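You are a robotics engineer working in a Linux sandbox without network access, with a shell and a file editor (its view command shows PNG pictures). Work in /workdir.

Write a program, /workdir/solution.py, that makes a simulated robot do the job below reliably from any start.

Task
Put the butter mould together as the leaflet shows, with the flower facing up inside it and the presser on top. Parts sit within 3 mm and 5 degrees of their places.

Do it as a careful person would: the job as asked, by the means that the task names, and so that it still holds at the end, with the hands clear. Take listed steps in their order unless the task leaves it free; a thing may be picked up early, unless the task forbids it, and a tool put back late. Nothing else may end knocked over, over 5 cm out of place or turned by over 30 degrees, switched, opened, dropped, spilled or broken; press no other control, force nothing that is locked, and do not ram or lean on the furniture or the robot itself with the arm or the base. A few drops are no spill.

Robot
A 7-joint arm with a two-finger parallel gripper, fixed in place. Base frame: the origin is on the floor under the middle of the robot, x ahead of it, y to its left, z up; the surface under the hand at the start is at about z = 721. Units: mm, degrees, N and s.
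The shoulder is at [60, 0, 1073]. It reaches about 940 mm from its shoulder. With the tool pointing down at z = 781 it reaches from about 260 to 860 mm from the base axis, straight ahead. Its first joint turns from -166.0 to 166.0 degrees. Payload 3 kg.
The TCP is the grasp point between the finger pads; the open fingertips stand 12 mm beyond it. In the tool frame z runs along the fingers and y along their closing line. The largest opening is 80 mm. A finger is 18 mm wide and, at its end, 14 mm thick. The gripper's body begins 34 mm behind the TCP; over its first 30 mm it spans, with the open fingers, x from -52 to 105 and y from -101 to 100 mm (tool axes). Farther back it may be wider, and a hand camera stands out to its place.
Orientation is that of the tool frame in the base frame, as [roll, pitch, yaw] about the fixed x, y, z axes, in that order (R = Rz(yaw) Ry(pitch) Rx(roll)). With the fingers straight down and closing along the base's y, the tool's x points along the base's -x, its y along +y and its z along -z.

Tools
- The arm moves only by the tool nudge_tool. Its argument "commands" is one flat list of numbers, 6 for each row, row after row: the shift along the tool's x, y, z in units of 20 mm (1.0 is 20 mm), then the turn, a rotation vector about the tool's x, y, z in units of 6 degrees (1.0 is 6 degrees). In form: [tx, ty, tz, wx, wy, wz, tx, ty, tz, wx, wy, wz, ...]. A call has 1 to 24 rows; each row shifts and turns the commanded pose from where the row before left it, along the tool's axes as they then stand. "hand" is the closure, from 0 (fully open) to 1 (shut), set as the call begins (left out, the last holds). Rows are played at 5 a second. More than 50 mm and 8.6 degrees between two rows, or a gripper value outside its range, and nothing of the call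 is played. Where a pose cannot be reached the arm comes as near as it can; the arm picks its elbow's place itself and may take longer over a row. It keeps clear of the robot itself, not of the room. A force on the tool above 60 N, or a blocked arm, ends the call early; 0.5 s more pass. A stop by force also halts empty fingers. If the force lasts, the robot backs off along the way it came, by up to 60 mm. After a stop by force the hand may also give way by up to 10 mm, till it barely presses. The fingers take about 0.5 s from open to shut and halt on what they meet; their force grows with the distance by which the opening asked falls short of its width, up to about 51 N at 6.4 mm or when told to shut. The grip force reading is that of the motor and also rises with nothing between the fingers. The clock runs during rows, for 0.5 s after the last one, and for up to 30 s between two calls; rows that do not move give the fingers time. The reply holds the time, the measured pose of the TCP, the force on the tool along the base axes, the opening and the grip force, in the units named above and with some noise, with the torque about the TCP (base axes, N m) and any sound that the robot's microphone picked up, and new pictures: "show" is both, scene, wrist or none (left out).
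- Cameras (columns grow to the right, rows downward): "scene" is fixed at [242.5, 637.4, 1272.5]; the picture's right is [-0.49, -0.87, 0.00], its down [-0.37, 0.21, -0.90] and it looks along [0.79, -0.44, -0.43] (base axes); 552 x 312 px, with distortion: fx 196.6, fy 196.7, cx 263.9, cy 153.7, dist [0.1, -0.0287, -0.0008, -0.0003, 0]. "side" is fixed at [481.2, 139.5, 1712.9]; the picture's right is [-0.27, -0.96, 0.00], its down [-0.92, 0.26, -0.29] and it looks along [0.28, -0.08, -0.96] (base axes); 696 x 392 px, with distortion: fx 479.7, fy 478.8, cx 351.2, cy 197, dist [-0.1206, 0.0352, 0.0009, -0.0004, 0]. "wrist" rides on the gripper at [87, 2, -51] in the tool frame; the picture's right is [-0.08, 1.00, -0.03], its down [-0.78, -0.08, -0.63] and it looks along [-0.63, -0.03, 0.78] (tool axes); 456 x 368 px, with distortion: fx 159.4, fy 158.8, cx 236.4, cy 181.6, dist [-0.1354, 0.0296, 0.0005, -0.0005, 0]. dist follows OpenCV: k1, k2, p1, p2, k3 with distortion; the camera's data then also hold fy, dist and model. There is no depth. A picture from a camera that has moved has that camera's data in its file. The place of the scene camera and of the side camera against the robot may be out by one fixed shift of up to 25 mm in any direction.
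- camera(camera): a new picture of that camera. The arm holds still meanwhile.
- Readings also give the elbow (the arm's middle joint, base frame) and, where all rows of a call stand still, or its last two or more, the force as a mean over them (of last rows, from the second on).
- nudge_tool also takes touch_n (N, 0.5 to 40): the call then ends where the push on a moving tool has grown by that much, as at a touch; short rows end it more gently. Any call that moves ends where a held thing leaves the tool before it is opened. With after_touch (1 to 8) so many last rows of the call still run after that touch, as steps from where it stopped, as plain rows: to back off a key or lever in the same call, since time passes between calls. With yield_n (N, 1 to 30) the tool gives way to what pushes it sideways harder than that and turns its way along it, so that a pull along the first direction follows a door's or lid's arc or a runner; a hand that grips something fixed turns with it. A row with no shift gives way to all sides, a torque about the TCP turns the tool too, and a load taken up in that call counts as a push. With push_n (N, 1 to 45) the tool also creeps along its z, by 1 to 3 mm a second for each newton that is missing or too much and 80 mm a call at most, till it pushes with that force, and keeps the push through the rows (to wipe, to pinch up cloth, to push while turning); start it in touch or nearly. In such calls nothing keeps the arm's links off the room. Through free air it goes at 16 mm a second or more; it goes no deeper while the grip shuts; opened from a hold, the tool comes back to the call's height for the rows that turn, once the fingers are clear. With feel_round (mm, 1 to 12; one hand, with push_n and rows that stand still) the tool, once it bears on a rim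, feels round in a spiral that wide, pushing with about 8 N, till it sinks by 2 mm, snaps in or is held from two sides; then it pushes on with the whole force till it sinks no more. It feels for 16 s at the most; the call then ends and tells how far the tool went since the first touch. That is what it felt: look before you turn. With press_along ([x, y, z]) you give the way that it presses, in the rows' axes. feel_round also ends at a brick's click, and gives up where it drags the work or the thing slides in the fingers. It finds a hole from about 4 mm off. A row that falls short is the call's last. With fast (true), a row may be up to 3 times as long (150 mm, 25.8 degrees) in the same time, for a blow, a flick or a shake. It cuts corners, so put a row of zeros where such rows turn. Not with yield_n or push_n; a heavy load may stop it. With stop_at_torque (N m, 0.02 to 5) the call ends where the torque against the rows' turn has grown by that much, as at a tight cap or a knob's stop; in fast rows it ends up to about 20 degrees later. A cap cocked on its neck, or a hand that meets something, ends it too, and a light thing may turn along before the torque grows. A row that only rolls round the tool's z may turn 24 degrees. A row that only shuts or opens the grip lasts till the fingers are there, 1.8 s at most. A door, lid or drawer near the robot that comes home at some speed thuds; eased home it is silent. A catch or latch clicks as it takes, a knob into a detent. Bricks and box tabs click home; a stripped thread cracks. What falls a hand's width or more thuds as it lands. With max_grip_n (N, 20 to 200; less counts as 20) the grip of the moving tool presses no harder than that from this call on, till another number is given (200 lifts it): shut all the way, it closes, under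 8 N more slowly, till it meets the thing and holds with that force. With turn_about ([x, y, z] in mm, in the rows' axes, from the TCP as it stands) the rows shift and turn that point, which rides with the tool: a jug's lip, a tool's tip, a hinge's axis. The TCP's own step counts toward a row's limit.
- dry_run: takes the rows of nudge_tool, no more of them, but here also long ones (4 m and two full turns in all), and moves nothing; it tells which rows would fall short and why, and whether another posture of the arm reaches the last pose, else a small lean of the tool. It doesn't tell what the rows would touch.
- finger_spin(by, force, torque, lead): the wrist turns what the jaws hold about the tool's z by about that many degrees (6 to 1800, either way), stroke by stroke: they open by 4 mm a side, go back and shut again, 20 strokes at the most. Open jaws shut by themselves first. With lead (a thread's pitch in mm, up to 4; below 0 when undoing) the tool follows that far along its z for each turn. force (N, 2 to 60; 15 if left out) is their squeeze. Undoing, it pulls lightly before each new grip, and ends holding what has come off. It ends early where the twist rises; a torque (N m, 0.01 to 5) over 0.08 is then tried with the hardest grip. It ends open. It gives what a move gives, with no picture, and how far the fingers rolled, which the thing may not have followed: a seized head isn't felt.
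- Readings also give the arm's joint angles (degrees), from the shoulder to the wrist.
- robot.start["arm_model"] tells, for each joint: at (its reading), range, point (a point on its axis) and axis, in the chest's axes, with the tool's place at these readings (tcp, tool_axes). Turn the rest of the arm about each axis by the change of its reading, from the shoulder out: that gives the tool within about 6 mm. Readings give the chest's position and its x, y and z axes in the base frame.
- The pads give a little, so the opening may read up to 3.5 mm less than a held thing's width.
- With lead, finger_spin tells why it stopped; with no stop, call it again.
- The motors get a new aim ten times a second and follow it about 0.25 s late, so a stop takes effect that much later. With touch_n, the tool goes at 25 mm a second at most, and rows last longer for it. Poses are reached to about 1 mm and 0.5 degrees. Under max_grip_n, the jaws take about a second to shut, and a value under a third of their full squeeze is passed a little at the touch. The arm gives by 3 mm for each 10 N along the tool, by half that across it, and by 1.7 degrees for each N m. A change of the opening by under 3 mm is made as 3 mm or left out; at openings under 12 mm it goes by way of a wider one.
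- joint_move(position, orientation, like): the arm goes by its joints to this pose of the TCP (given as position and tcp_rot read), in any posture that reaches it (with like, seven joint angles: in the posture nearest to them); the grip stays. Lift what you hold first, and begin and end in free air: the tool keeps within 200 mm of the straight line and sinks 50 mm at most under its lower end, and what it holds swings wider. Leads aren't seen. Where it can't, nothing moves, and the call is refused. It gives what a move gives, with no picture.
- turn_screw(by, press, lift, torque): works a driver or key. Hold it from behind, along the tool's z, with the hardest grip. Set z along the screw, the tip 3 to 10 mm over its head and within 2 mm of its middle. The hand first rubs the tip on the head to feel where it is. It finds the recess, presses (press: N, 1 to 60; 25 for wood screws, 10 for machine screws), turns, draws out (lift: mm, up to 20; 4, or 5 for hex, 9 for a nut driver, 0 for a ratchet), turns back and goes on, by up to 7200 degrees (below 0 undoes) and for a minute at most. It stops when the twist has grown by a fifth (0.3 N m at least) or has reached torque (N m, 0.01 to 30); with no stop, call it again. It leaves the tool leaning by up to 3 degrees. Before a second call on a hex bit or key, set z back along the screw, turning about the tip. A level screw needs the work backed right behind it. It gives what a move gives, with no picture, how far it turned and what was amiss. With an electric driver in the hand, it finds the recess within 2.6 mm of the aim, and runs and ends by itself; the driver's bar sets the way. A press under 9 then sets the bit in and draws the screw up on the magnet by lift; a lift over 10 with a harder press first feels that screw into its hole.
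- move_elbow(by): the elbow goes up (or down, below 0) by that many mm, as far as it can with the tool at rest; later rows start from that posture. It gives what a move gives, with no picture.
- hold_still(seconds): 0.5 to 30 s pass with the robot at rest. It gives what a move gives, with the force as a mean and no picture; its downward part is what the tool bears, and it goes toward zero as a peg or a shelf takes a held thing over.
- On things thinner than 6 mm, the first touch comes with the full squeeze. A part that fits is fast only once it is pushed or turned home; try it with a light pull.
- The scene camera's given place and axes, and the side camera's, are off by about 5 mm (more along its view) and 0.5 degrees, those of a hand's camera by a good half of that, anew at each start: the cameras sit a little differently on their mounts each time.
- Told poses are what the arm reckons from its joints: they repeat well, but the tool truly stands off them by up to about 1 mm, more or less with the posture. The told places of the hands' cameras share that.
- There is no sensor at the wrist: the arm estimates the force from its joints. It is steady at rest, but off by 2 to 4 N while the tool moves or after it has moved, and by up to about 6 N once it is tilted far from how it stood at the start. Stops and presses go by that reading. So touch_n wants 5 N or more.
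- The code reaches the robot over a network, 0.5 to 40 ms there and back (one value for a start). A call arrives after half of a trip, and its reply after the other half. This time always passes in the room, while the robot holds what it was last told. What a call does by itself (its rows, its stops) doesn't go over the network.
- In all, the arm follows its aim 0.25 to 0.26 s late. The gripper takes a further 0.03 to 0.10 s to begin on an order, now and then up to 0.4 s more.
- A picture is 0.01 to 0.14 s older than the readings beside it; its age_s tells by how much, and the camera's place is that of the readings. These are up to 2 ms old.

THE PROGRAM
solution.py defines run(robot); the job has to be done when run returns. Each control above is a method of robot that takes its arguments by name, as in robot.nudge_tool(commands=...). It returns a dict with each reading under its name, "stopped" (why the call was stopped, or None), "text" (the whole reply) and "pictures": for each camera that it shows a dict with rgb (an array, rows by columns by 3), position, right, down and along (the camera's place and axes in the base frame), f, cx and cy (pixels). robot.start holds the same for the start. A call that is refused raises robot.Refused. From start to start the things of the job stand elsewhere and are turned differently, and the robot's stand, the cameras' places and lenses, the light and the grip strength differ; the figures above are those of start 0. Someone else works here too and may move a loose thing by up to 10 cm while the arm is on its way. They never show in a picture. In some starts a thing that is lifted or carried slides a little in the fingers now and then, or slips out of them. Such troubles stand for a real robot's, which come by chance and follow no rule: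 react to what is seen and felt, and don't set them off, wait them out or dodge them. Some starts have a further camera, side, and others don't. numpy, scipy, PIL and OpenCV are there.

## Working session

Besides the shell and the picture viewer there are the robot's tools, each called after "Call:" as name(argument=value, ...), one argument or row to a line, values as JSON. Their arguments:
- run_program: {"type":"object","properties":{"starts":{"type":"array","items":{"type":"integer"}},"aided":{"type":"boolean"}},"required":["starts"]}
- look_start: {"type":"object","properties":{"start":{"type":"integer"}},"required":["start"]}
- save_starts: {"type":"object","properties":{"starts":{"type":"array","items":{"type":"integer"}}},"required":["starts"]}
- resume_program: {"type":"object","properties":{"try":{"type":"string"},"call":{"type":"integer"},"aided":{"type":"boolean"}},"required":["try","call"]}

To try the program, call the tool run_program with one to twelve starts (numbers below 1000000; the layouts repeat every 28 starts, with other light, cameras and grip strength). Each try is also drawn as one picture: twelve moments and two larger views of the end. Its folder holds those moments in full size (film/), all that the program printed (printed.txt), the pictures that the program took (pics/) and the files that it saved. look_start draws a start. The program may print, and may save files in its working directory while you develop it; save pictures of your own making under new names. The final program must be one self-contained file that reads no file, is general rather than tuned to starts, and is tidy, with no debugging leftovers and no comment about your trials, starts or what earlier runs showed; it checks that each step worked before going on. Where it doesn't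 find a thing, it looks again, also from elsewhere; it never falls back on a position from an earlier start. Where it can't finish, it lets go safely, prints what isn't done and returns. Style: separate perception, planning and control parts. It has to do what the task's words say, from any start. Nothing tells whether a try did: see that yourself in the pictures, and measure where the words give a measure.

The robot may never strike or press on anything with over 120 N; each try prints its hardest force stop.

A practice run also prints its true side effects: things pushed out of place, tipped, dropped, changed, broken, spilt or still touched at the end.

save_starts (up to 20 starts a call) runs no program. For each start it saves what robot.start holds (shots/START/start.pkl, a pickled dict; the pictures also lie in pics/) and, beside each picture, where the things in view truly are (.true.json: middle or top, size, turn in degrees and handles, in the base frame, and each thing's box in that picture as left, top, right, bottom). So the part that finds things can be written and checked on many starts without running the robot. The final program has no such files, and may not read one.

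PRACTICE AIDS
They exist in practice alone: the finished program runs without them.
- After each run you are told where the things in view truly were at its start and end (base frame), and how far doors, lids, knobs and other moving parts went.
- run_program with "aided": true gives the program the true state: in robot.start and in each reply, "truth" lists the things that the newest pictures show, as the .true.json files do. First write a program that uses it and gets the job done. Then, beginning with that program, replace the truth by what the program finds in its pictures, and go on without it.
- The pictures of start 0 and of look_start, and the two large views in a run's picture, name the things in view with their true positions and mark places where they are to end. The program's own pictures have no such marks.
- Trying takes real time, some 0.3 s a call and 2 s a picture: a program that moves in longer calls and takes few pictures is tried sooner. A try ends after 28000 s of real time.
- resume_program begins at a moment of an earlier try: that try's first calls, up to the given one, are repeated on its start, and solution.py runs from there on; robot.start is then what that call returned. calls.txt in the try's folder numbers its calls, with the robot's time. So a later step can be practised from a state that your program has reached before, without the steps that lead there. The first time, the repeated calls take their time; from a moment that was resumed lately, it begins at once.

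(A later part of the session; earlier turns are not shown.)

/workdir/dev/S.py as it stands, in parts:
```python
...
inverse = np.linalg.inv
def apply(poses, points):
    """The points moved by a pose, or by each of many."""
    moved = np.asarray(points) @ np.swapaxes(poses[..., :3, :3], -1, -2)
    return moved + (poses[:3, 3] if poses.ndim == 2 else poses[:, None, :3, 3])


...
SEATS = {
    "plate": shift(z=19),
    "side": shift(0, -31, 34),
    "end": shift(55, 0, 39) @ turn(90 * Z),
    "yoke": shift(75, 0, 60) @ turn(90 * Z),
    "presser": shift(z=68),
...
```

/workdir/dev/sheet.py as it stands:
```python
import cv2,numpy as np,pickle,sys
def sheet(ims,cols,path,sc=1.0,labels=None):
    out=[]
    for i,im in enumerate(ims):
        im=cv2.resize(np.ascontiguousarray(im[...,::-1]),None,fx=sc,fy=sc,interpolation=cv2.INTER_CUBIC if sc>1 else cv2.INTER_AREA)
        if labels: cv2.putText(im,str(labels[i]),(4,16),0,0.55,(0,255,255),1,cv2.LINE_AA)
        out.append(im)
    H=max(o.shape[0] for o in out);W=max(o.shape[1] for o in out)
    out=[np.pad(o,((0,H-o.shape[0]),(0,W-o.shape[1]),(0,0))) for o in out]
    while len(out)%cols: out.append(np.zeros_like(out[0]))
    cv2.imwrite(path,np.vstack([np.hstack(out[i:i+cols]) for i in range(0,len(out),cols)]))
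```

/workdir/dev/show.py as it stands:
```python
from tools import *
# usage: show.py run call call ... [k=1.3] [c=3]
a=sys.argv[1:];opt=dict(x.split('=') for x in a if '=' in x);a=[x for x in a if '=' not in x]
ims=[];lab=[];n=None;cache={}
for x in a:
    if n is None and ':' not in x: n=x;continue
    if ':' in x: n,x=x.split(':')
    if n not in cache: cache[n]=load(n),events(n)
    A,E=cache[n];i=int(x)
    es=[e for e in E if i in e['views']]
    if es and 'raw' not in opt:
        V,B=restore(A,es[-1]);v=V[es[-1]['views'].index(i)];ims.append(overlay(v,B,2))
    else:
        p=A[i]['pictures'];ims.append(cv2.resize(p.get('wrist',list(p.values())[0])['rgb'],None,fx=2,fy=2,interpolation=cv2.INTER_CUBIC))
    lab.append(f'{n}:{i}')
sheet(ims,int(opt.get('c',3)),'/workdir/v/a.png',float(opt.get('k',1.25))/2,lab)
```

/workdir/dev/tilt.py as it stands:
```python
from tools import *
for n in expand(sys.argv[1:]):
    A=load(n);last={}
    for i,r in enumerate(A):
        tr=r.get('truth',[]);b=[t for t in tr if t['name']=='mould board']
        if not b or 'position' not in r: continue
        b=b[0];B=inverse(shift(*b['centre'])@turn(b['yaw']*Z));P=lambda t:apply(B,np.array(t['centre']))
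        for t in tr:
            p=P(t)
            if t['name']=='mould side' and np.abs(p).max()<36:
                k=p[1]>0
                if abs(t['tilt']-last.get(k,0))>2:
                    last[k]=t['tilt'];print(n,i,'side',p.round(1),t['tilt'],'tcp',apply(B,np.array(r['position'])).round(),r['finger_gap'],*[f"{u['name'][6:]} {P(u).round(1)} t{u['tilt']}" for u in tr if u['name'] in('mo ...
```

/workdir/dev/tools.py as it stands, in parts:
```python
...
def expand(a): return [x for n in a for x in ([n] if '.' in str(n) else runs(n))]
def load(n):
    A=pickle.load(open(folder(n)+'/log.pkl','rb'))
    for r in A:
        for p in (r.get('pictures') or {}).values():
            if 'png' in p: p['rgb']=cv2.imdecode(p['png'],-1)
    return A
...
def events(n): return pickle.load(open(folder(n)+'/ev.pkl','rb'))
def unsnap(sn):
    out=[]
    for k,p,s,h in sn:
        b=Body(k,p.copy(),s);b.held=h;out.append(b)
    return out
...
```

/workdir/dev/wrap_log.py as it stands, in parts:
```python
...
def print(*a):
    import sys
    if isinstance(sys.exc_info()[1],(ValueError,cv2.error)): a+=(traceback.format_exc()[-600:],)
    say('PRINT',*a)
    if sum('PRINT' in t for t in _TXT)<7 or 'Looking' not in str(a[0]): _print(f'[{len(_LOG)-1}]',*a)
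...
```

```bash
cd /workdir && cat src/20_view.py
```

```text
# ======================================================================================
# Perception
# ======================================================================================

FAR = 3000.0


def tool_pose(reply):
    pose = shift(*reply["position"])
    pose[:3, :3] = Rotation.from_euler("xyz", reply["tcp_rot"], degrees=True).as_matrix()
    return pose


def camera_pose(picture):
    pose = shift(*picture["position"])
    axes = np.column_stack([picture["right"], picture["down"], picture["along"]])
    pose[:3, :3] = Rotation.from_matrix(axes).as_matrix()
    return pose


def sample(image, pixels):
    """The image's values between its pixels."""
    flat = np.asarray(pixels, np.float32).reshape(-1, 2)
    rows = np.resize(flat, (len(flat) // 1024 + 1, 1024, 2))
    values = cv2.remap(image, rows, None, cv2.INTER_LINEAR, borderMode=cv2.BORDER_REPLICATE)
    return values.reshape((-1,) + image.shape[2:])[:len(flat)].reshape(pixels.shape[:-1] + image.shape[2:])


class Lens:
    """The wrist camera: its optics, its told place on the tool, and how far it truly sits from that."""

    def __init__(self, reply):
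        picture = reply["pictures"]["wrist"]
        self.focal = np.array([picture["f"], picture.get("fy", picture["f"])])
        self.centre = np.array([picture["cx"], picture["cy"]])
        self.distortion = np.asarray(picture.get("dist", np.zeros(5)), float)
        self.extent = np.array(picture["rgb"].shape[1::-1])
        self.told = inverse(tool_pose(reply)) @ camera_pose(picture)
        self.error, self.grey = np.eye(4), None
        pixels = np.reshape(np.meshgrid(*map(np.arange, self.extent)), (2, -1))
        flat = np.zeros(pixels.shape)
        for _ in range(50):
            flat = np.clip(flat + 0.5 * (pixels - self._distort(flat)) / self.focal[:, None], -3, 3)
        self.rays = unit(np.vstack([flat, np.ones(flat.shape[1])]).T).reshape(*self.extent[::-1], 3)
        solved = np.hypot(*(pixels - self._distort(flat))) < 0.5
        self.widest = min(np.hypot(*flat)[solved].max(), 1.7)

    @property
    def mount(self):
        return self.told @ self.error

    def _distort(self, flat):
        k1, k2, p1, p2, k3 = self.distortion
        x, y = flat
        r = x * x + y * y
        gain = 1 + r * (k1 + r * (k2 + r * k3))
        bent = np.array([x * gain + 2 * p1 * x * y + p2 * (r + 2 * x * x), y * gain + 2 * p2 * x * y + p1 * (r + 2 * y * y)])
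        return bent * self.focal[:, None] + self.centre[:, None]

    def project(self, points):
        """The pixels of points in the camera's frame, and which of them are in the picture."""
        x, y, z = points.reshape(-1, 3).T
        flat = np.clip(np.array([x, y]) / np.maximum(z, 1.0), -3, 3)
        pixels = self._distort(flat)
        inside = ((pixels > 2) & (pixels < self.extent[:, None] - 3)).all(0) & (z > 10) & ((flat ** 2).sum(0) < self.widest ** 2)
        return pixels.T.reshape(points.shape[:-1] + (2,)), inside.reshape(points.shape[:-1])


class View:
    """A wrist picture, with where the hand was."""

    def __init__(self, reply, lens):
        picture = reply["pictures"]["wrist"]
        self.lens, self.tool, self.told = lens, tool_pose(reply), camera_pose(picture)
        self.rgb = cv2.GaussianBlur(np.asarray(picture["rgb"], np.float32), (0, 0), 0.5)
        self.hand = finger_solids(reply["finger_gap"]) + [PALM]

    @property
    def camera(self):
        return self.told @ self.lens.error

    @property
    def eye(self):
        return self.camera[:3, 3]

    def project(self, points):
        return self.lens.project(apply(inverse(self.camera), points))

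    def free_way(self, points, bodies):
        """The share of the way to each point that is free of the hand and the bodies."""
        share = np.ones(len(points))
        eye, rays = self.eye, unit(points - self.eye)
        local = apply(inverse(self.tool), np.vstack([eye, points]))
        for solid in self.hand:
            share = np.minimum(share, solid.entry(local[0], local[1:]))
        for body in bodies:
            pose = self.tool @ body.pose if body.held else body.pose
            way = pose[:3, 3] - eye
            near = np.flatnonzero(way @ way - (rays @ way) ** 2 < body.half @ body.half)
            local = apply(inverse(pose), np.vstack([eye, points[near]])) / body.size
            for solid in body.shape.solids if len(near) else ():
                share[near] = np.minimum(share[near], solid.entry(local[0], local[1:]))
        return share

    def shows(self, points, bodies):
        """Which of the points are in the picture, and behind neither the hand nor the bodies."""
        shown = self.project(points)[1]
        shown[shown] = self.free_way(points[shown], bodies) == 1
        return shown

    def depth(self, bodies):
        """A picture of how far it is to the hand or the nearest body."""
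        rays = unit(self.lens.rays[1::3, 1::3]) * FAR
        share = self.free_way(apply(self.camera, rays.reshape(-1, 3)), bodies).reshape(rays.shape[:2])
        return np.kron(share * FAR, np.ones((3, 3))).astype(np.float32)

    @cached_property
    def tones(self):
        """Each pixel's brightness, red over green and green over blue: logarithms, against the table's."""
        red, green, blue = np.moveaxis(np.log((self.rgb + 6) / (self.lens.grey + 6)), -1, 0)
        return np.dstack([(red + green + blue) / 3, red - green, green - blue]).astype(np.float32)

    @cached_property
    def colours(self):
        """How much each pixel looks like WOOD, BROWN, GREEN and PAPER."""
        light, red, yellow = np.moveaxis(self.tones, -1, 0)
        tint, glare = np.abs(red) + np.abs(yellow), np.maximum(light - 0.3, 0)
        return np.array([ramp(red + yellow + glare / 2, 0.21, 0.35) * ramp(red + glare / 2, -0.08, 0),
                         ramp(red, 0.12, 0.22) * ramp(light, 0.6, 0.3),
                         ramp(red, -0.02, -0.09) * ramp(yellow, 0.12, 0.28),
                         ramp(light, 0.15, 0.35) * ramp(tint, 0.5, 0.35)])

    @cached_property
    def masks(self):
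        """A picture of the kit's colours, without grain and shading."""
        return np.dstack(self.colours[[WOOD, GREEN]] * 100 + 50).astype(np.float32)

    @cached_property
    def grain(self):
        """At each pixel, the way in which it gets brighter."""
        slope = np.dstack(np.gradient(cv2.GaussianBlur(np.log(self.rgb.mean(2) + 10), (0, 0), 0.7)))
        return slope / np.sqrt(dot(slope, slope) + 0.02 ** 2)[..., None]


class Outline:
    """The edges of a body that a view should show, and where the view does show them."""

    def __init__(self, view, body, bodies):
        self.view, self.body = view, body
        shape, pose = body.shape, body.pose
        to_eye = unit(apply(inverse(pose), view.eye) - shape.points * body.size)
        a, b = (to_eye * shape.normals_a).sum(1), (to_eye * shape.normals_b).sum(1)
        sharp = (shape.normals_a * shape.normals_b).sum(1) < 0.75
        rim = a * b < 0
        index = np.flatnonzero(rim | (sharp & (a > 0)))
        proud = apply(pose, shape.points[index] * body.size + 0.1 * (shape.normals_a + shape.normals_b)[index])
        index = index[view.shows(proud, [body] + [o for o in bodies if o is not body])]
        self.points, self.rim = shape.points[index], rim[index]
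        pixels = self.pixels()
        along = view.project(apply(pose, (self.points + shape.tangents[index]) * body.size))[0] - pixels
        self.normals = unit(along) @ np.array([[0.0, 1.0], [-1.0, 0.0]])
        self.worth = np.minimum(np.linalg.norm(along, axis=1), 1.5) * np.where(self.rim, 1.0, 0.5)
        self.worth *= self._distinctness(pixels, along)
        self.found, self.contrast = pixels, np.zeros(len(pixels))

    def _distinctness(self, pixels, along):
        """Less than 1 where another edge runs so close beside that the two blur into one."""
        if not len(pixels):
            return 1.0
        way = pixels[None] - pixels[:, None]
        across = np.abs(np.einsum("ijk,ik->ij", way, self.normals))
        level = np.abs(np.einsum("ijk,ik->ij", way, unit(along))) < 1.3 * np.linalg.norm(along, axis=1)[:, None]
        beside = level & (across < 2.6) & (np.abs(self.normals @ self.normals.T) > 0.9)
        return 1 / (1 + (np.where(beside, across, 0).max(1) / np.where(self.rim, 1.0, 0.4)) ** 2)

    def pixels(self):
        return self.view.project(apply(self.body.pose, self.points * self.body.size))[0]

    def measure(self, reach):
        """Looks across each edge, so many pixels far, for the likeliest step in colour; if far, for the rim alone."""
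        pixels, offsets, coarse = self.pixels(), steps(reach + 1.5, 0.5), reach > 4
        line = pixels[:, None] + offsets[:, None] * self.normals[:, None]
        along = self.normals[:, None, ::-1] * (1, -1)
        colours = sum(sample(self.view.masks if coarse else self.view.rgb, line + k * along) for k in (-1, 0, 1)) / 3
        slope = np.linalg.norm(colours[:, 3:] - colours[:, :-3], axis=-1) / 1.5
        offsets = (offsets[3:] + offsets[:-3]) / 2
        contrast = slope / (np.linalg.norm(colours[:, 3:] + colours[:, :-3], axis=-1) / 2 + 40)
        peak = (slope[:, 1:-1] >= slope[:, :-2]) & (slope[:, 1:-1] > slope[:, 2:])
        merit = peak * np.minimum(contrast[:, 1:-1], 0.3) * np.exp(-(offsets[1:-1] / reach) ** 2)
        row, best = np.arange(len(pixels)), merit.argmax(1) + 1
        before, here, after = slope[row, best - 1], slope[row, best], slope[row, best + 1]
        fine = np.clip(0.5 * (after - before) / (2 * here - before - after + 1e-6), -0.5, 0.5)
        self.found = pixels + (offsets[best] + 0.5 * fine)[:, None] * self.normals
        self.contrast = contrast[row, best] * peak[row, best - 1] * (self.rim if coarse else 1)

    def misses(self):
        return ((self.found - self.pixels()) * self.normals).sum(1)

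    def slopes(self):
        """The edge points in the base frame, and by how many pixels each moves across its edge per mm."""
        points = apply(self.body.pose, self.points * self.body.size)
        moved = self.view.project(points[:, None] + 0.01 * np.eye(3))[0] - self.view.project(points)[0][:, None]
        return points, np.einsum("ijk,ik->ij", moved, self.normals) / 0.01


def effect(frame, points, slopes):
    """How the edge points move in the picture with each shift along, and turn about, a frame's axes."""
    slopes = slopes @ frame[:3, :3]
    return np.hstack([slopes, np.radians(np.cross(apply(inverse(frame), points), slopes))])


def trust(outline, misses, reach):
    """The weight of each measured edge point."""
    return outline.worth * np.clip(outline.contrast / 0.12, 0, 1) ** 2 / (1 + (misses / (0.3 * reach)) ** 2) ** 2


def fit(views, group, bodies, freedom, reaches=(4, 3, 2, 1.5, 1.5)):
    """Moves a group of bodies as one until its edges lie on those in the views.

    freedom says how far the first body may be off: three shifts and three turns.
    """
    total, outlines, stale = np.zeros(6), [], True
    prior, pivot = np.diag(1 / np.square(freedom)), levelling(group[0].pose)
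    for reach in reaches:
        if stale:
            outlines, drawn = [Outline(v, b, bodies) for v in views for b in group], total.copy()
            outlines = [o for o in outlines if len(o.points)]
        for outline in outlines:
            outline.measure(reach)
        for _ in range(2):
            normal, pull = prior.copy(), -prior @ total
            for outline in outlines:
                rows, misses = effect(group[0].pose @ pivot, *outline.slopes()), outline.misses()
                weighted = rows.T * trust(outline, misses, reach)
                normal, pull = normal + weighted @ rows, pull + weighted @ misses
            step = np.linalg.solve(normal, pull)
            frame = group[0].pose @ pivot
            for body in group:
                body.pose = frame @ twist(step) @ inverse(frame) @ body.pose
            total += step
        stale = np.abs(total - drawn).max() > 1


def calibrate(views, bodies, reaches):
    """Fits the camera's true mount, the kit's size, the table's height and the upright bodies' places together."""
    lens, count = views[0].lens, len(bodies)
    freedom = np.r_[[3, 3, 3, 0.4, 0.4, 0.4], 0.05, 20, [20, 20, 10] * count, [0.3, 0.3, 0.3, 0.04, 0.04, 0.04] * len(views)]
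    prior, total = np.diag(1 / np.square(freedom)), np.zeros(len(freedom))
    for reach in reaches:
        outlines = [(i, j, Outline(v, b, bodies)) for i, v in enumerate(views) for j, b in enumerate(bodies)]
        outlines = [entry for entry in outlines if len(entry[2].points)]
        for _, _, outline in outlines:
            outline.measure(reach)
        for _ in range(2):
            normal, pull = prior.copy(), -prior @ total
            for i, j, outline in outlines:
                (points, slopes), misses = outline.slopes(), outline.misses()
                growth = ((points - bodies[j].middle + bodies[j].half[2] * Z) * slopes).sum(1)
                rows = np.column_stack([-effect(views[i].camera, points, slopes), growth, slopes[:, 2],
                                        effect(bodies[j].pose, points, slopes)[:, (0, 1, 5)],
                                        -effect(views[i].tool, points, slopes)])
                own = np.r_[0:8, 8 + 3 * j + np.arange(3), 8 + 3 * count + 6 * i + np.arange(6)]
                weighted = rows.T * trust(outline, misses, reach)
                normal[np.ix_(own, own)] += weighted @ rows
                pull[own] += weighted @ misses
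            step = np.linalg.solve(normal, pull)
            total += step
            lens.error = lens.error @ twist(step[:6])
            for body, (x, y, yaw) in zip(bodies, step[8:8 + 3 * count].reshape(-1, 3)):
                body.pose = raised(body.pose @ shift(x, y) @ turn(yaw * Z), step[7] + step[6] * body.half[2])
                body.size *= 1 + step[6]
            for view, six in zip(views, step[8 + 3 * count:].reshape(-1, 6)):
                view.told = view.tool @ twist(six) @ inverse(view.tool) @ view.told
    return total


def edges_seen(views, body, bodies):
    """How much of a body's edges the views show where they should be, and how much is due in all."""
    seen = due = 0.0
    for view in views:
        outline = Outline(view, body, bodies)
        if len(outline.points):
            reach = np.clip(1.5 * view.lens.focal[0] / np.linalg.norm(view.eye - body.middle), 2, 4)
            outline.measure(reach)
            worth = outline.worth * np.where(outline.rim, 1.0, 0.5)
            seen += worth @ ((np.abs(outline.misses()) < 0.6 * reach) & (outline.contrast > 0.045))
            due += worth.sum()
    return seen, due


def support(views, body, bodies):
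    """By how much the edges that the views bear out outweigh those that they don't."""
    seen, due = edges_seen(views, body, bodies)
    return 2 * seen - due


def in_sight(views, body, bodies, share=0.12):
    """Whether this share of a body's surface should show in at least two of the views."""
    points = apply(body.pose, (body.shape.skin + 0.2 * body.shape.skin_normals) * body.size)
    return sum(view.shows(thinned(points, 300), bodies).mean() > share for view in views) >= min(2, len(views))
```

```bash
cd /workdir && cat src/30_find.py; cat dev/tools.py dev/chk.py; ls; ls dev
```

```text
class Relief:
    """How high things stand at each place, in cells of a millimetre."""

    CORNER, CELLS = np.array([0, -900]), np.array([1300, 2000])

    def __init__(self, table, bodies):
        heights = table.heights()
        self.widened = {0: heights}
        for body in bodies:
            eye = body.middle + 1e6 * Z
            for solid in body.shape.solids:
                corners = self.cells(apply(body.pose, solid.corners * body.size))
                cells = grid(*[np.arange(c.min(), c.max() + 1) for c in corners]).astype(int)
                floor = np.column_stack([cells + self.CORNER + 0.5, np.full(len(cells), table.height)])
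                local = apply(inverse(body.pose), np.vstack([eye, floor])) / body.size
                tops = eye[2] + solid.entry(local[0], local[1:]) * (table.height - eye[2])
                heights[tuple(cells.T)] = np.maximum(heights[tuple(cells.T)], tops)

    def cells(self, points):
        return tuple(np.clip((points[..., i] - self.CORNER[i]).astype(int), 0, self.CELLS[i] - 1) for i in (0, 1))

    def height(self, points, margin=0):
        """The highest thing within the margin of each point."""
        if margin not in self.widened:
            self.widened[margin] = cv2.dilate(self.widened[0], np.ones((2 * margin + 1,) * 2))
        return self.widened[margin][self.cells(points)]

    def clearance(self, poses, cloud, margin=0):
        """For each pose, how far the cloud could sink."""
        def least(some):
            points = apply(some, cloud)
            return (points[..., 2] - self.height(points, margin)).min(1)
        return in_batches(least, poses)


class Table:
    """The table's height, how far it extends, and where things that are not of the kit stand on it."""

    STEP, CLUTTER_HEIGHT = 5, 175.0

    def __init__(self, height):
        self.height = height
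        self.top = self.bare = self.clutter = np.zeros(Relief.CELLS // self.STEP, np.uint8)

    def points(self):
        return grid(*[c + np.arange(0, n, self.STEP) for c, n in zip(Relief.CORNER, Relief.CELLS)], [self.height])

    def spots(self, border=0):
        """Points all over the top, this far from its edge at least."""
        return self.points()[cv2.erode(self.top, self.disc(border)).ravel() > 0]

    def covered(self):
        return self.points()[(self.top > self.bare).ravel()]

    def heights(self):
        clutter = cv2.resize(self.clutter, None, None, self.STEP, self.STEP, cv2.INTER_NEAREST)
        return clutter * np.float32(self.CLUTTER_HEIGHT) + np.float32(self.height)

    def disc(self, radius):
        return cv2.getStructuringElement(cv2.MORPH_ELLIPSE, (2 * radius // self.STEP + 1,) * 2)

    def grey(self, views):
        """The table's colour, which is the coolest in front of the robot."""
        points = self.points()[::11]
        points = points[np.abs(np.linalg.norm(points[:, :2], axis=1) - 600) < 200]
        colours = np.vstack([sample(view.rgb, view.project(points[view.shows(points, [])])[0]) for view in views])
        warmth = (colours[:, 0] + 6) / (colours[:, 2] + 6)
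        return np.median(colours[warmth <= np.quantile(warmth, 0.6)], axis=0)

    def chart(self, views, bodies, with_clutter=False):
        """Finds the top by its colour. Clutter is whatever covers it, other than the bodies."""
        points = self.points()
        warmth = np.full(len(points), np.inf)
        for view in views:
            shown = view.shows(points, bodies)
            light, red, yellow = cv2.split(cv2.GaussianBlur(view.tones, (0, 0), 1.5))
            picture = red + yellow + np.maximum(light - 0.4, 0) + np.maximum(-0.9 - light, 0)
            warmth[shown] = np.minimum(warmth[shown], sample(picture, view.project(points[shown])[0]))
        bare = np.abs(warmth) < 0.1
        warmth = (warmth - points @ np.linalg.lstsq(points[bare], warmth[bare], rcond=None)[0]).reshape(self.top.shape)
        self.bare, taken = (cv2.morphologyEx(mask.astype(np.uint8), cv2.MORPH_OPEN, self.disc(20))
                            for mask in (warmth < 0.07, np.isfinite(warmth) & (warmth > 0.08)))
        _, patches, measures, _ = cv2.connectedComponentsWithStats(self.bare)
        areas = np.r_[0, measures[1:, cv2.CC_STAT_AREA]]
        large = (areas >= areas.max() / 4)[patches].astype(np.uint8)
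        self.top = cv2.fillPoly(np.zeros_like(taken), [cv2.convexHull(cv2.findNonZero(large))], 1)
        self.clutter = cv2.dilate(cv2.morphologyEx(taken * self.top * with_clutter, cv2.MORPH_OPEN, self.disc(20)), self.disc(20))


class Finder:
    """Makes, rates and improves guesses of a body's pose, by the colours in it and on both sides of its rim."""

    def __init__(self, views, body, bodies, least_rim=4):
        self.views, self.body, self.least_rim = views, body, least_rim
        self.others = [other for other in bodies if other is not body]
        self.depths = [view.depth(self.others) for view in views]
        self.random = np.random.default_rng(0)
        self.probes = thinned(np.arange(len(body.shape.points)), 150)
        self.radius = np.linalg.norm(body.half)
        self.blur = np.clip(self.radius / 12, 4, 14)

    def tinge(self, points, colours):
        """How much the points have their colours, in the views where nothing known hides them.

        Green counts for more, as the stands are largely hidden by the parts in them.
        """
        total = count = 0.0
        for view, depth in zip(self.views, self.depths):
            pixels, shown = view.project(points)
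            at = tuple((pixels * shown[:, None] + 0.5).astype(int).T[::-1])
            shown &= depth[at] > np.linalg.norm(points - view.eye, axis=1)
            total, count = total + shown * view.colours[(colours, *at)], count + shown
        return np.minimum(np.where(colours == GREEN, 2.5, 1) * total / (count + 0.2), 1)

    def scatter(self, relief, spots, ups, count):
        """The likelier of many random poses: at the spots, with one of these directions up, let down onto what is there."""
        shape, size = self.body.shape, self.body.size
        spots = self.random.choice(spots, count) + self.random.uniform(-0.5, 0.5, (count, 3)) * Table.STEP
        poses = turn(np.outer(self.random.uniform(0, 360, count), Z)) @ self.random.choice(turn(swing(np.array(ups), Z)), count)
        poses[:, :3, 3] = spots
        poses[:, 2, 3] -= relief.clearance(poses, np.vstack([thinned(shape.corners, 24), thinned(shape.points, 70)]) * size)
        index = self.random.choice(len(shape.skin), 14)
        probes = np.vstack([shape.skin[index] * size + depth * shape.skin_normals[index] for depth in (-4, 2 * self.blur)])

        def standing_out(some):
            tinges = self.tinge(apply(some, probes).reshape(-1, 3), np.tile(shape.skin_colours[index], 2 * len(some)))
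            return tinges.reshape(len(some), 2, -1).mean(2) @ (1, -0.7)
        return poses[np.argsort(-in_batches(standing_out, poses))[:500 + count // 30]]

    def rate(self, poses, blur=0.0):
        """For each pose, the share of the rim that the views bear out to within blur."""
        def share(some):
            borne, due = sum(self._rim(view, depth, some, blur) for view, depth in zip(self.views, self.depths))
            return borne / (due + self.least_rim)
        return in_batches(share, poses)

    def _rim(self, view, depth, poses, blur):
        shape, lens = self.body.shape, view.lens
        points, a, b = shape.points[self.probes] * self.body.size, shape.normals_a[self.probes], shape.normals_b[self.probes]
        poses = inverse(view.camera) @ poses
        eyes = -np.einsum("nji,nj->ni", poses[:, :3, :3], poses[:, :3, 3])
        n, k = np.nonzero((eyes @ a.T - dot(points, a)) * (eyes @ b.T - dot(points, b)) < 0)
        rays = points[k] - eyes[n]
        far = np.sqrt(dot(rays, rays))
        out = np.cross(shape.tangents[self.probes][k], rays)
        length = np.sqrt(dot(out, out)) + 1e-9
        out *= (np.sign(dot(out, (a + b)[k])) * np.maximum(blur, 1.5 * far / lens.focal[0]) / length)[:, None]
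        rays, out = (np.einsum("nij,nj->ni", poses[n, :3, :3], v) for v in (rays, out))
        (inner, inner_shown), (outer, outer_shown) = lens.project(rays - out), lens.project(rays + out)
        shown = inner_shown & outer_shown
        inner, outer = (tuple((pixels[shown] + 0.5).astype(int).T[::-1]) for pixels in (inner, outer))
        colour = shape.colours[self.probes][k[shown]]
        step = (view.tones[inner] - view.tones[outer]) * (1, 2, 2)
        evidence = view.colours[(colour, *inner)] * ramp(np.sqrt(dot(step, step)), 0.08, 0.45)
        evidence *= 1 - 0.35 * view.colours[(colour, *outer)] * (depth[outer] == FAR)
        weight = (length / far)[shown] * (depth[inner] > far[shown] - 4)
        return np.array([np.bincount(n[shown], w, len(poses)) for w in (weight * evidence, weight)])

    def peaks(self, poses, count):
        """The best of the poses, no two of them alike."""
        poses = poses[np.argsort(-self.rate(poses, self.blur))[:2000]]
        marks = np.hstack([poses[:, :3, 3], np.abs(poses[:, :3, :3]) @ self.body.half])
        left = np.ones(len(poses), bool)
        for _ in range(count):
            if left.any():
                best = left.argmax()
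                left &= np.linalg.norm(marks - marks[best], axis=1) > 2.5 * self.blur
                yield poses[best]

    def improve(self, pose, spread, blurs, count=150):
        """The best pose that is found from this one by random steps, which shrink with the blur."""
        poses, pivot = pose[None], levelling(pose)
        for blur in blurs:
            best = poses[np.argsort(-self.rate(poses, blur))[:count // 25]]
            leaps = twist(self.random.normal(size=(count, 6)) * spread * blur / blurs[0])
            poses = np.vstack([best, np.resize(best, leaps.shape) @ pivot @ leaps @ inverse(pivot)])
        return poses[self.rate(poses, blurs[-1]).argmax()]

    def best(self, poses, freedom, count):
        """The two best poses that can be reached from so many peaks among these."""
        spread = np.where(np.array(freedom) > 1, np.repeat([self.blur, np.degrees(self.blur / self.radius)], 3), 0)
        blurs = self.blur * np.array([1, 0.8, 0.6, 0.45, 0.3])
        found = np.array([self.improve(pose, spread, blurs) for pose in self.peaks(poses, count)]).reshape(-1, 4, 4)
        return found[np.argsort(-self.rate(found, blurs[-1]))[:2]]

    def quality(self, pose):
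        """How well the views bear out the body in this pose, by its colours and its edges."""
        seen, due = edges_seen(self.views, self.body.at(pose), self.others)
        return (self.rate(pose[None], 1.2)[0] + seen / (due + 2)) / 2


def carry(group, pose):
    """Moves a group of bodies as one, so that the first has this pose."""
    change = pose @ inverse(group[0].pose)
    for body in group:
        body.pose = change @ body.pose


def track(views, group, bodies, freedom):
    """Finds a group of bodies again near where it was. Returns how well the views bear out its first body."""
    first = group[0]
    finder, results = Finder(views, first, bodies), []
    for guess, bonus in ((first.pose, 0.04), (finder.improve(first.pose, 1.5 * np.array(freedom), (4, 3, 2, 1.2), 300), 0)):
        if not results or max(apart(guess, results[0][2])) > 1.5:
            carry(group, guess)
            fit(views, group, bodies, freedom)
            quality = finder.quality(first.pose)
            results.append((quality + bonus, quality, first.pose))
    _, quality, pose = max(results, key=lambda result: result[0])
    carry(group, pose)
    return quality


def slide_between(before, after, part, bodies):
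    """How a held part has slid in the tool frame between two views, as told by its grain and its rim."""
    lens, depth, finder = before.lens, before.depth([part]), Finder([after], part, bodies)
    own = depth < before.depth(finder.others)
    inside = np.argwhere(cv2.erode(own.astype(np.uint8), np.ones((5, 5)), borderValue=0))
    if len(inside) < 100:
        return np.eye(4)
    at = tuple(thinned(inside, 2000).T)
    points, grain = apply(lens.mount, lens.rays[at] * depth[at][:, None]), before.grain[at]
    down = across(-before.tool[2, :3] - after.tool[2, :3], Y)

    def slides(rows):
        """The poses for rows of a drop, a drift and a swing about the pads."""
        return shift(*(rows[:, :2] @ [down, np.cross(Y, down)] + 4 * Z).T) @ turn(rows[:, 2:] * Y) @ shift(z=-4)

    def likeness(rows):
        seen = sample(after.grain, lens.project(apply(inverse(lens.mount) @ slides(rows), points))[0])
        match = dot(seen, grain).sum(1) / np.sqrt(dot(seen, seen).sum(1) * dot(grain, grain).sum() + 1e-9)
        return match + finder.rate(after.tool @ slides(rows) @ part.pose) - np.abs(rows) @ (0.005, 0.02, 0.008)

    best = np.zeros(3)
    for rows in (grid(np.arange(22), [0], steps(30, 1.5)), grid(steps(1.5, 0.5), steps(2, 0.5), steps(2, 0.5))):
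        scores = in_batches(likeness, best + rows, 100)
        best = best + rows[scores.argmax()]
    return slides(best[None])[0] if scores.max() > likeness(np.zeros((1, 3)))[0] + 0.25 else np.eye(4)


def on_face(views, body, others, points, normal):
    """For each view that looks onto a face of a body: which of these points on it are shown, and their tones."""
    points, normal = apply(body.pose, points * body.size), body.pose[:3, :3] @ normal
    for view in views:
        if unit(view.eye - body.middle) @ normal > 0.3:
            yield view.shows(points, others), sample(view.tones, view.project(points)[0])


def flower_sign(views, plate, others):
    """Above 0 if the views show the dark flower on the plate's top, below 0 if they show plain wood there."""
    points = grid(steps(44, 2), steps(20, 2), [8.2])
    inner, outer = (np.abs(points[:, :2]) < (34, 8)).all(1), (np.abs(points[:, :2]) > (41, 17)).any(1)
    return sum((tones[shown & outer].mean(0) - tones[shown & inner].mean(0)) @ (1, -1, -1) - 0.17
               for shown, tones in on_face(views, plate, others, points, Z) if min(shown[inner].mean(), shown[outer].mean()) > 0.4)


def marking(views, end, others):
    """The pattern of the wood that runs through an end from face to face, as a vector of length 1."""
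    ticks = steps(22.5, 1.5)
    points = grid(ticks, [0], ticks)
    x, _, z = points.T
    shading, pattern = np.column_stack([x ** 0, x, z, x * x, x * z, z * z]), np.zeros(len(points))
    for normal in (Y, -Y):
        for shown, tones in on_face(views, end, others, points + 5.2 * normal, normal):
            shown = cv2.erode(shown.reshape(len(ticks), -1).astype(np.uint8), np.ones((7, 7))).ravel() > 0
            if shown.mean() > 0.2:
                tint = tones @ (-0.3, 0.5, 1)
                tint -= shading @ np.linalg.lstsq(shading[shown], tint[shown], rcond=None)[0]
                pattern += shown * np.clip(tint / (tint[shown].std() + 1e-6), -2.5, 2.5)
    return unit(pattern)
import os
for _k in ('OMP_NUM_THREADS','OPENBLAS_NUM_THREADS'): os.environ[_k]='1'
import sys,glob,pickle,types,os,json
import numpy as np,cv2
sys.path.insert(0,'/workdir/dev');sys.path.insert(0,'/workdir')
from sheet import sheet
np.set_printoptions(precision=2,suppress=True,linewidth=200)
def source(): return ''.join(open(f).read() for f in sorted(glob.glob('/workdir/src/*.py')))
open('/workdir/dev/S.py.%d'%os.getpid(),'w').write(source());os.replace('/workdir/dev/S.py.%d'%os.getpid(),'/workdir/dev/S.py')
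sys.dont_write_bytecode=True
import S
from S import *
def agreement(*a):
    s,d=edges_seen(*a);return s/(d+2)
NAMES={'mould board':('board',0),'mould side':('side',0),'mould end':('end',90),'mould yoke':('yoke',90),'flower plate':('plate',0),'butter presser':('presser',0),'long drying stand':('long stand',0),'short drying stand':('short stand',90)}
def from_truth(tr):
    b=[t for t in tr if t['name']=='mould board'][0];s=b['size'][0]/230;z=b['foot_top_z'][0]
    out=[]
    for t in tr:
        if t['name'] in NAMES and 'stand' not in t['name']:
            k,a=NAMES[t['name']]
            out.append(Body(k,shift(*t['centre'][:2],z+SHAPES[k].high[2]*s+(6*s if k in('side','end') else 0))@turn((t['yaw']+a)*Z),s))
    for k,n in(('side','long stand'),('end','short stand')):
        p=[o for o in out if o.kind==k]
        if len(p)==2:
            T=p[0].pose.copy();T[:3,3]=(p[0].middle+p[1].middle)/2;T[2,3]=z+9*s;out.append(Body(n,T,s))
    return out
def folder(n):
    n=str(n);a,_,b=n.partition('.');return sorted(glob.glob(f'/workdir/runs/{int(a):03d}_start{b or "*"}'))[0]
def runs(*ns): return [f'{int(n)}.{f.split("start")[1]}' for n in ns for f in sorted(glob.glob(f'/workdir/runs/{int(n):03d}_start*'),key=lambda f:int(f.split("start")[1]))]
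def expand(a): return [x for n in a for x in ([n] if '.' in str(n) else runs(n))]
def load(n):
    A=pickle.load(open(folder(n)+'/log.pkl','rb'))
    for r in A:
        for p in (r.get('pictures') or {}).values():
            if 'png' in p: p['rgb']=cv2.imdecode(p['png'],-1)
    return A
def overlay(v,bodies,k=2,show=None,found=False):
    im=cv2.resize(np.clip(v.rgb,0,255).astype(np.uint8),None,fx=k,fy=k,interpolation=cv2.INTER_CUBIC)
    for b in (show or bodies):
        o=Outline(v,b,bodies)
        if not len(o.points): continue
        o.measure(2);ok=(np.abs(o.misses())<1.2)&(o.contrast>0.045)
        for p,g in zip(o.pixels(),ok):
            cv2.circle(im,tuple(int(round(x*16)) for x in (p+.5)*k-.5),12,(0,255,255) if g else (255,0,255),-1,cv2.LINE_AA,4)
    return im
def events(n): return pickle.load(open(folder(n)+'/ev.pkl','rb'))
def unsnap(sn):
    out=[]
    for k,p,s,h in sn:
        b=Body(k,p.copy(),s);b.held=h;out.append(b)
    return out
def restore(A,e,which='post'):
    lens=Lens(A[1]);lens.error=e['error'];lens.grey=e['grey']
    return [View(A[i],lens) for i in e['views']],unsnap(e[which])

def true_things(A,upto=None):
    out=[]
    for r in A[:upto][::-1]:
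        for t in r.get('truth',[]):
            k='leaflet' if t['name']=='butter mould leaflet' else NAMES.get(t['name'],[0])[0]
            if k and not any(o[0]==k and np.linalg.norm(o[1]-t['centre'])<20 for o in out) and sum(o[0]==k for o in out)<max(1,ORDER.count(k)): out.append((k,np.array(t['centre'],float),t))
    return out

def scene_of(A,e,which='state'):
    lens=Lens(A[1]);lens.error=e['error'];lens.grey=e['grey'];st=e[which];sc=Scene(lens)
    sc.bodies=unsnap(st['bodies']);sc.seated=[sc.bodies[i] for i in st['seated']];sc.lost=unsnap(st['lost']);sc.table.height=st['height']
    sh=sc.table.top.shape;sc.table.top=np.unpackbits(st['top']).reshape(sh);sc.table.clutter=np.unpackbits(st['clutter']).reshape(sh)
    return sc,[View(A[i],lens) for i in e['views']]
def six(T): return np.r_[T[:3,3],turn_of(T)]
from tools import *
for n in expand(sys.argv[1:]):
    A=load(n);T=[]
    for r in A[::-1][:4]:
        for t in r.get('truth',[]):
            if t['name'] in NAMES and not any(o['name']==t['name'] and np.linalg.norm(np.subtract(o['centre'],t['centre']))<15 for o in T): T.append(t)
    b=[t for t in T if t['name']=='mould board']
    if not b: print(n,'no truth');continue
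    b=b[0];s=b['size'][0]/230;B=shift(*b['centre'])@turn(b['yaw']*Z);out=[];cnt=0
    for t in T:
        k,a=NAMES[t['name']]
        if k not in ORDER: continue
        cnt+=1;p=apply(inverse(B),np.array(t['centre'],float));d=np.abs(p)-np.abs(SEATS[k][:3,3])*s;y=wrap(t['yaw']-b['yaw'])
        y=wrap(y+(180 if p[1]>0 else 0)) if k=='side' else wrap(2*y)/2
        if np.linalg.norm(d)>1.8 or abs(y)>2 or t['tilt']>2: out.append(f"{k} {d.round(1)} yaw {y:.0f} tilt {t['tilt']}")
    print(n,cnt,'parts',*out or ['ok'])
build.sh
dev
drop.sh
pics
runs
shots
solution.py
src
start0
tr.py
v
S.py
b.sh
bias.py
cal.py
cal23.pkl
ch.py
chk.py
col.py
crops.py
det.py
dims.py
dims2.py
dr.py
faces.py
first.py
fl.py
fl2.py
fp.py
fp2.py
geo.py
h2.py
h3.py
held.py
leaf.py
lean.py
lf2.py
lf3.py
lib0.py
par.sh
rect.py
rf.py
s.sh
seat.py
sheet.py
show.py
sl2.py
sl3.py
slide.py
sub.py
tilt.py
tone.py
tools.py
wrap_drop.py
wrap_exp.py
wrap_log.py
wrap_truth.py
zoom.py
```

```bash
cd /workdir/dev && timeout 500 python3 tilt.py 15 14 | cut -c1-260; ls /workdir/runs | tail -14; ls /workdir/runs/015_start40
```

```text
15.33 72 side [-0.9 32.7 33. ] 7 tcp [-53.   1.  51.] 9.4 end [-52.9   1.2  37. ] t0  plate [-0.2  1.  18. ] t0
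15.33 97 side [-1.2 29.6 32. ] 0 tcp [-71.   1.  99.] 12.2 end [-52.6   0.3  37. ] t0 end [52.4  0.7 37. ] t0  plate [-0.2  1.  18. ] t0
15.40 77 side [  0.6 -32.6  32. ] 7 tcp [51. -1. 50.] 9.3 end [-51.7   0.1  36. ] t0 end [51.6 -1.5 36. ] t0  plate [ 0.7 -0.8 18. ] t0
15.40 93 side [-1.  25.6 32. ] 7 tcp [-72.   0.  82.] 12.2 end [-52.   -4.2  39. ] t6 end [52.2 -3.7 39. ] t6  plate [ 0.7 -0.8 18. ] t0
15.40 94 side [-0.8 28.4 32. ] 1 tcp [-72.   0.  98.] 12.2 end [-52.6  -2.   36. ] t0 end [51.  -0.7 36. ] t0  plate [ 0.7 -0.8 18. ] t0
15.40 105 side [ -0.7 -29.7  32. ] 0 tcp [-71.   1.  88.] 12.2 end [-51.8  -1.3  36. ] t0 end [51.7 -0.1 36. ] t0  plate [-0.1 -1.4 18. ] t0
14.51 126 side [ 1.  34.2 34. ] 6 tcp [-54.  -1.  54.] 9.9 end [-53.8   1.8  39. ] t0 end [55.4 -0.2 39. ] t0  plate [ 1.  -0.3 19. ] t0
14.51 142 side [  1.  -27.5  34. ] 8 tcp [76. -6. 90.] 12.7 end [-53.9   5.   41. ] t7 end [54.9  5.2 41. ] t7  plate [ 1.5  1.6 19. ] t0
14.51 144 side [  0.7 -28.5  34. ] 5 tcp [ 76.  -5. 104.] 12.7 end [-54.5   3.1  40. ] t4 end [55.3  3.  40. ] t4  plate [ 1.5  1.6 19. ] t0
14.51 146 side [  1.1 -30.7  34. ] 0 tcp [ 76.  -4. 106.] 12.7 end [-53.8   1.8  39. ] t0 end [55.  2. 39.] t0  plate [ 1.5  1.6 19. ] t0
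14.51 150 side [  0.4 -29.4  34. ] 3 tcp [ 77.  -0. 104.] 12.7 end [-53.8   1.8  39. ] t1 end [55.9  1.7 39. ] t1  plate [ 1.5  1.6 19. ] t0
14.51 153 side [ -0.2 -31.3  34. ] 0 tcp [ 75.  -4. 103.] 12.7 end [-55.1   1.2  39. ] t0 end [54.7  1.1 39. ] t0  plate [ 0.3  1.  19. ] t0
14.51 154 side [ -0.2 -28.2  34. ] 6 tcp [75. -5. 88.] 12.7 end [-54.5   3.1  41. ] t5 end [54.3  3.3 41. ] t5  plate [ 0.3  1.  19. ] t0
14.51 155 side [ -0.2 -31.3  34. ] 1 tcp [ 76.  -4. 128.] 12.7 end [-55.1   1.2  39. ] t0 end [54.7  1.1 39. ] t0  plate [ 0.3  1.  19. ] t0
14.51 202 side [  0.2 -33.5  34. ] 5 tcp [ 0. 30. 94.] 12.0 end [-54.   -2.3  40. ] t3 end [55.1 -1.2 39. ] t1  plate [ 1.2  0.7 19. ] t0
14.51 207 side [  0.1 -30.4  34. ] 0 tcp [-0. 31. 56.] 27.9 end [-55.1   1.2  39. ] t0 end [54.4  0.1 39. ] t0  plate [ 0.3  1.  19. ] t0
14.51 207 side [-1.1 30.7 34. ] 0 tcp [-0. 31. 56.] 27.9 end [-55.1   1.2  39. ] t0 end [54.4  0.1 39. ] t0  plate [ 0.3  1.  19. ] t0
014_start42
014_start51
015_start30
015_start33
015_start34
015_start35
015_start36
015_start37
015_start38
015_start39
015_start40
015_start41
015_start43
015_start44
calls.txt
ev.pkl
film
film.png
log.pkl
pics
printed.txt
say.txt
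solution.py
```

```bash
cd /workdir && cat dev/b.sh dev/s.sh dev/sub.py; grep -n "presser" runs/015_start35/say.txt | cut -c1-200 | tail -40
```

```text
#!/bin/bash
/workdir/dev/s.sh $1 $2 $3 | grep -v "track board [14] 0.[6-9]\|track l\|track sh\|stop r [0-9]*: \[\|accept" | awk '!/track .* 4 0.[789]/ && !/track .* 1 0.[789]/ && !/search .*\] \[(0.9|1)/' | cut -c1-${4:-150}
#!/bin/bash
# s.sh run.start from to [pattern]
f=$(printf "/workdir/runs/%03d_start%s/say.txt" ${1%.*} ${1#*.})
awk -F'[][]' -v a=$2 -v b=$3 '$2>=a && $2<=b' $f | grep "${4:-.}" | sed 's/stop stopped in row/stop r/;s/the force on the tool changed by as much *a*//;s/\. / /g;s/\.\]/]/g;s/  */ /g;s/-0 /0 /g;s/ cpu.*//' | cut -c1-190
def sub(p,*pairs):
    p='/workdir/'+p;s=open(p).read()
    for a,b in pairs:
        assert s.count(a)==1,(p,a,s.count(a))
        s=s.replace(a,b)
    open(p,'w').write(s)
def between(p,a,b,new):
    p='/workdir/'+p;s=open(p).read();assert s.count(a)==1,(a,s.count(a));i=s.index(a);j=s.index(b,i+1) if b else len(s)
    open(p,'w').write(s[:i]+new+s[j:])
17:[12]   search presser [654. 510. 761.] [ 0. -0.  1.] [0.87 0.86]
18:[12]   accept presser [654. 510. 761.] [ 0. -0.  1.] False
87:[100] MOVE presser [654. 511. 761.] up [ 0. -0.  1.] grip [ 0.  0. 22.] [-0.26 -0.97  0.  ] lean 5 5 open 46 [ 684.    0.   49. -180.] [520.   9.  34.  81.] to board [-0.  0.  1.] cpu 0.42
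88:[102]   track presser  1 0.75 [-1.1  0.5  0.   0.  -0.  -0. ]
89:[104]   track presser  1 0.77 [-0.2 -0.2  0.   0.  -0.   0.1]
92:[111]   let go presser [ 0.4 -0.7 -0.3  0.2 -0.1 -0.1] [ 80.  40. -39. 112.  44.  44.  59.]
94:[113]   track presser  1 0.78 [ 3.4 -2.   2.9 -0.3 -0.1 -0. ]
95:[113] PRINT Looking again: the presser doesn't seem to sit right.
103:[118]   track presser  4 0.81 [-1.2  0.9 -1.6 -0.3 -0.8 -0.5]
107:[118]   search presser [500. 414. 797.] [ 0.02 -0.01  1.  ] [0.87]
108:[118]   accept presser [500. 414. 797.] [ 0.02 -0.01  1.  ] False
110:[119] MOVE presser [500. 414. 797.] up [ 0. -0.  1.] grip [ 0.  0. 22.] [1. 0. 0.] lean 1 0 open 46 [518.   2.  33. -17.] [518.   0.  34. -16.] to board [-0.  0.  1.] cpu 0.57
111:[120]   track presser  1 0.77 [ 0.1  1.6  1.5  0.3 -0.1  1.5]
112:[122]   track presser  1 0.71 [-0.1  0.1 -0.1  0.1 -0.1 -0.1]
118:[131]   let go presser [-0.4  0.   2.9 -0.  -0.4  0.1] [ 67.  34. -24. 114.  24.  36. -31.]
120:[133]   track presser  1 0.76 [-0.7 -0.5  0.1  0.2  0.6 -0.3]
121:[133] PRINT Looking again: the presser doesn't seem to sit right.
131:[138]   track presser  4 0.80 [-0.6 -0.8  0.6 -0.3  0.7  0. ]
142:[142]   track presser  4 0.78 [-0.5 -0.9  0.6 -0.4  0.7  0. ]
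```

```bash
cd /workdir/dev && cat > pr.py <<'E'
from tools import *
for n in expand(sys.argv[1:]):
    A,E=load(n),events(n)
    out=[]
    for e in E:
        if e['what']!='track' or not e['group'] or e['post'][e['group'][0]][0]!='presser': continue
        B=unsnap(e['post']);bd=[b for b in B if b.kind=='board'][0];p=B[e['group'][0]]
        d=apply(inverse(bd.pose),p.middle)-SEATS['presser'][:3,3]*bd.size
        if np.linalg.norm(d)<20: out.append(f"{len(e['views'])}:{d.round(1)}")
    t=[t for r in A[-4:] for t in r.get('truth',[]) if t['name']=='butter presser'][-1];b=[t for r in A[-4:] for t in r.get('truth',[]) if t['name']=='mould board'][-1]
    print(n,round(bd.size,3),round(b['size'][0]/228.6,3),t['size'],np.subtract(t['foot_top_z'],b['foot_top_z'][0]),round(27*bd.size,1),round(109*bd.size,1),*out)
E
python3 pr.py 15; python3 show.py 15.35 113 118 k=2 c=3
```

```text
15.30 0.929 0.932 [91.0, 44.0, 76.0] [ 35. 111.] 25.1 101.2 1:[ 0.3  0.5 -0.4] 4:[-0.   0.8 -0.1]
15.33 0.953 0.958 [93.0, 46.0, 78.0] [ 37. 115.] 25.7 103.9 1:[-2.4 -0.1 -0.2] 4:[ 0.2 -0.4 -0.3]
15.34 0.98 0.984 [96.0, 47.0, 80.0] [ 37. 118.] 26.5 106.8 1:[-0.   0.1 -0.2] 4:[ 0.2  0.4 -0.4]
15.35 0.926 0.932 [91.0, 44.0, 76.0] [ 36. 111.] 25.0 100.9 1:[ 3.4 -2.   2.9] 4:[ 2.2 -1.5  1.3] 1:[2.3 0.1 2.6] 1:[2.2 0.2 2.5] 1:[-0.7 -0.5  0.1] 4:[-0.6 -0.8  0.6] 4:[-0.5 -0.9  0.6]
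15.36 0.976 0.984 [96.0, 47.0, 80.0] [ 38. 118.] 26.3 106.4 1:[ 0.2  0.3 -0.4] 4:[-0.3  1.  -0.7]
15.37 0.996 1.002 [98.0, 48.0, 82.0] [ 38. 120.] 26.9 108.6 1:[-0.4 -0.5  0.2] 4:[-0.3 -0.4 -0.8]
15.38 0.966 0.971 [95.0, 46.0, 79.0] [ 37. 116.] 26.1 105.3 1:[1.  0.2 0.2] 4:[ 0.9 -0.4  0.3]
15.39 0.975 0.976 [95.0, 47.0, 80.0] [ 37. 117.] 26.3 106.3 1:[-0.2  0.4  0.3] 4:[-0.2  0.7  0.2]
15.40 0.945 0.949 [93.0, 45.0, 77.0] [ 36. 114.] 25.5 103.0 1:[ 0.1  0.4 -0.3] 4:[ 0.2  1.2 -0.7]
15.41 0.96 0.967 [94.0, 46.0, 79.0] [ 37. 115.] 25.9 104.6 1:[ 0.   0.2 -0. ] 4:[0.  0.5 0.4]
15.43 0.976 0.98 [96.0, 47.0, 80.0] [ 37. 117.] 26.4 106.4 1:[0.  0.2 0.4] 4:[-0.3 -0.2 -0.2]
15.44 0.996 1.002 [98.0, 48.0, 82.0] [ 38. 119.] 26.9 108.6 1:[ 0.2 -0.9 -0.1] 4:[ 1.6 -0.7 -0.7]
```

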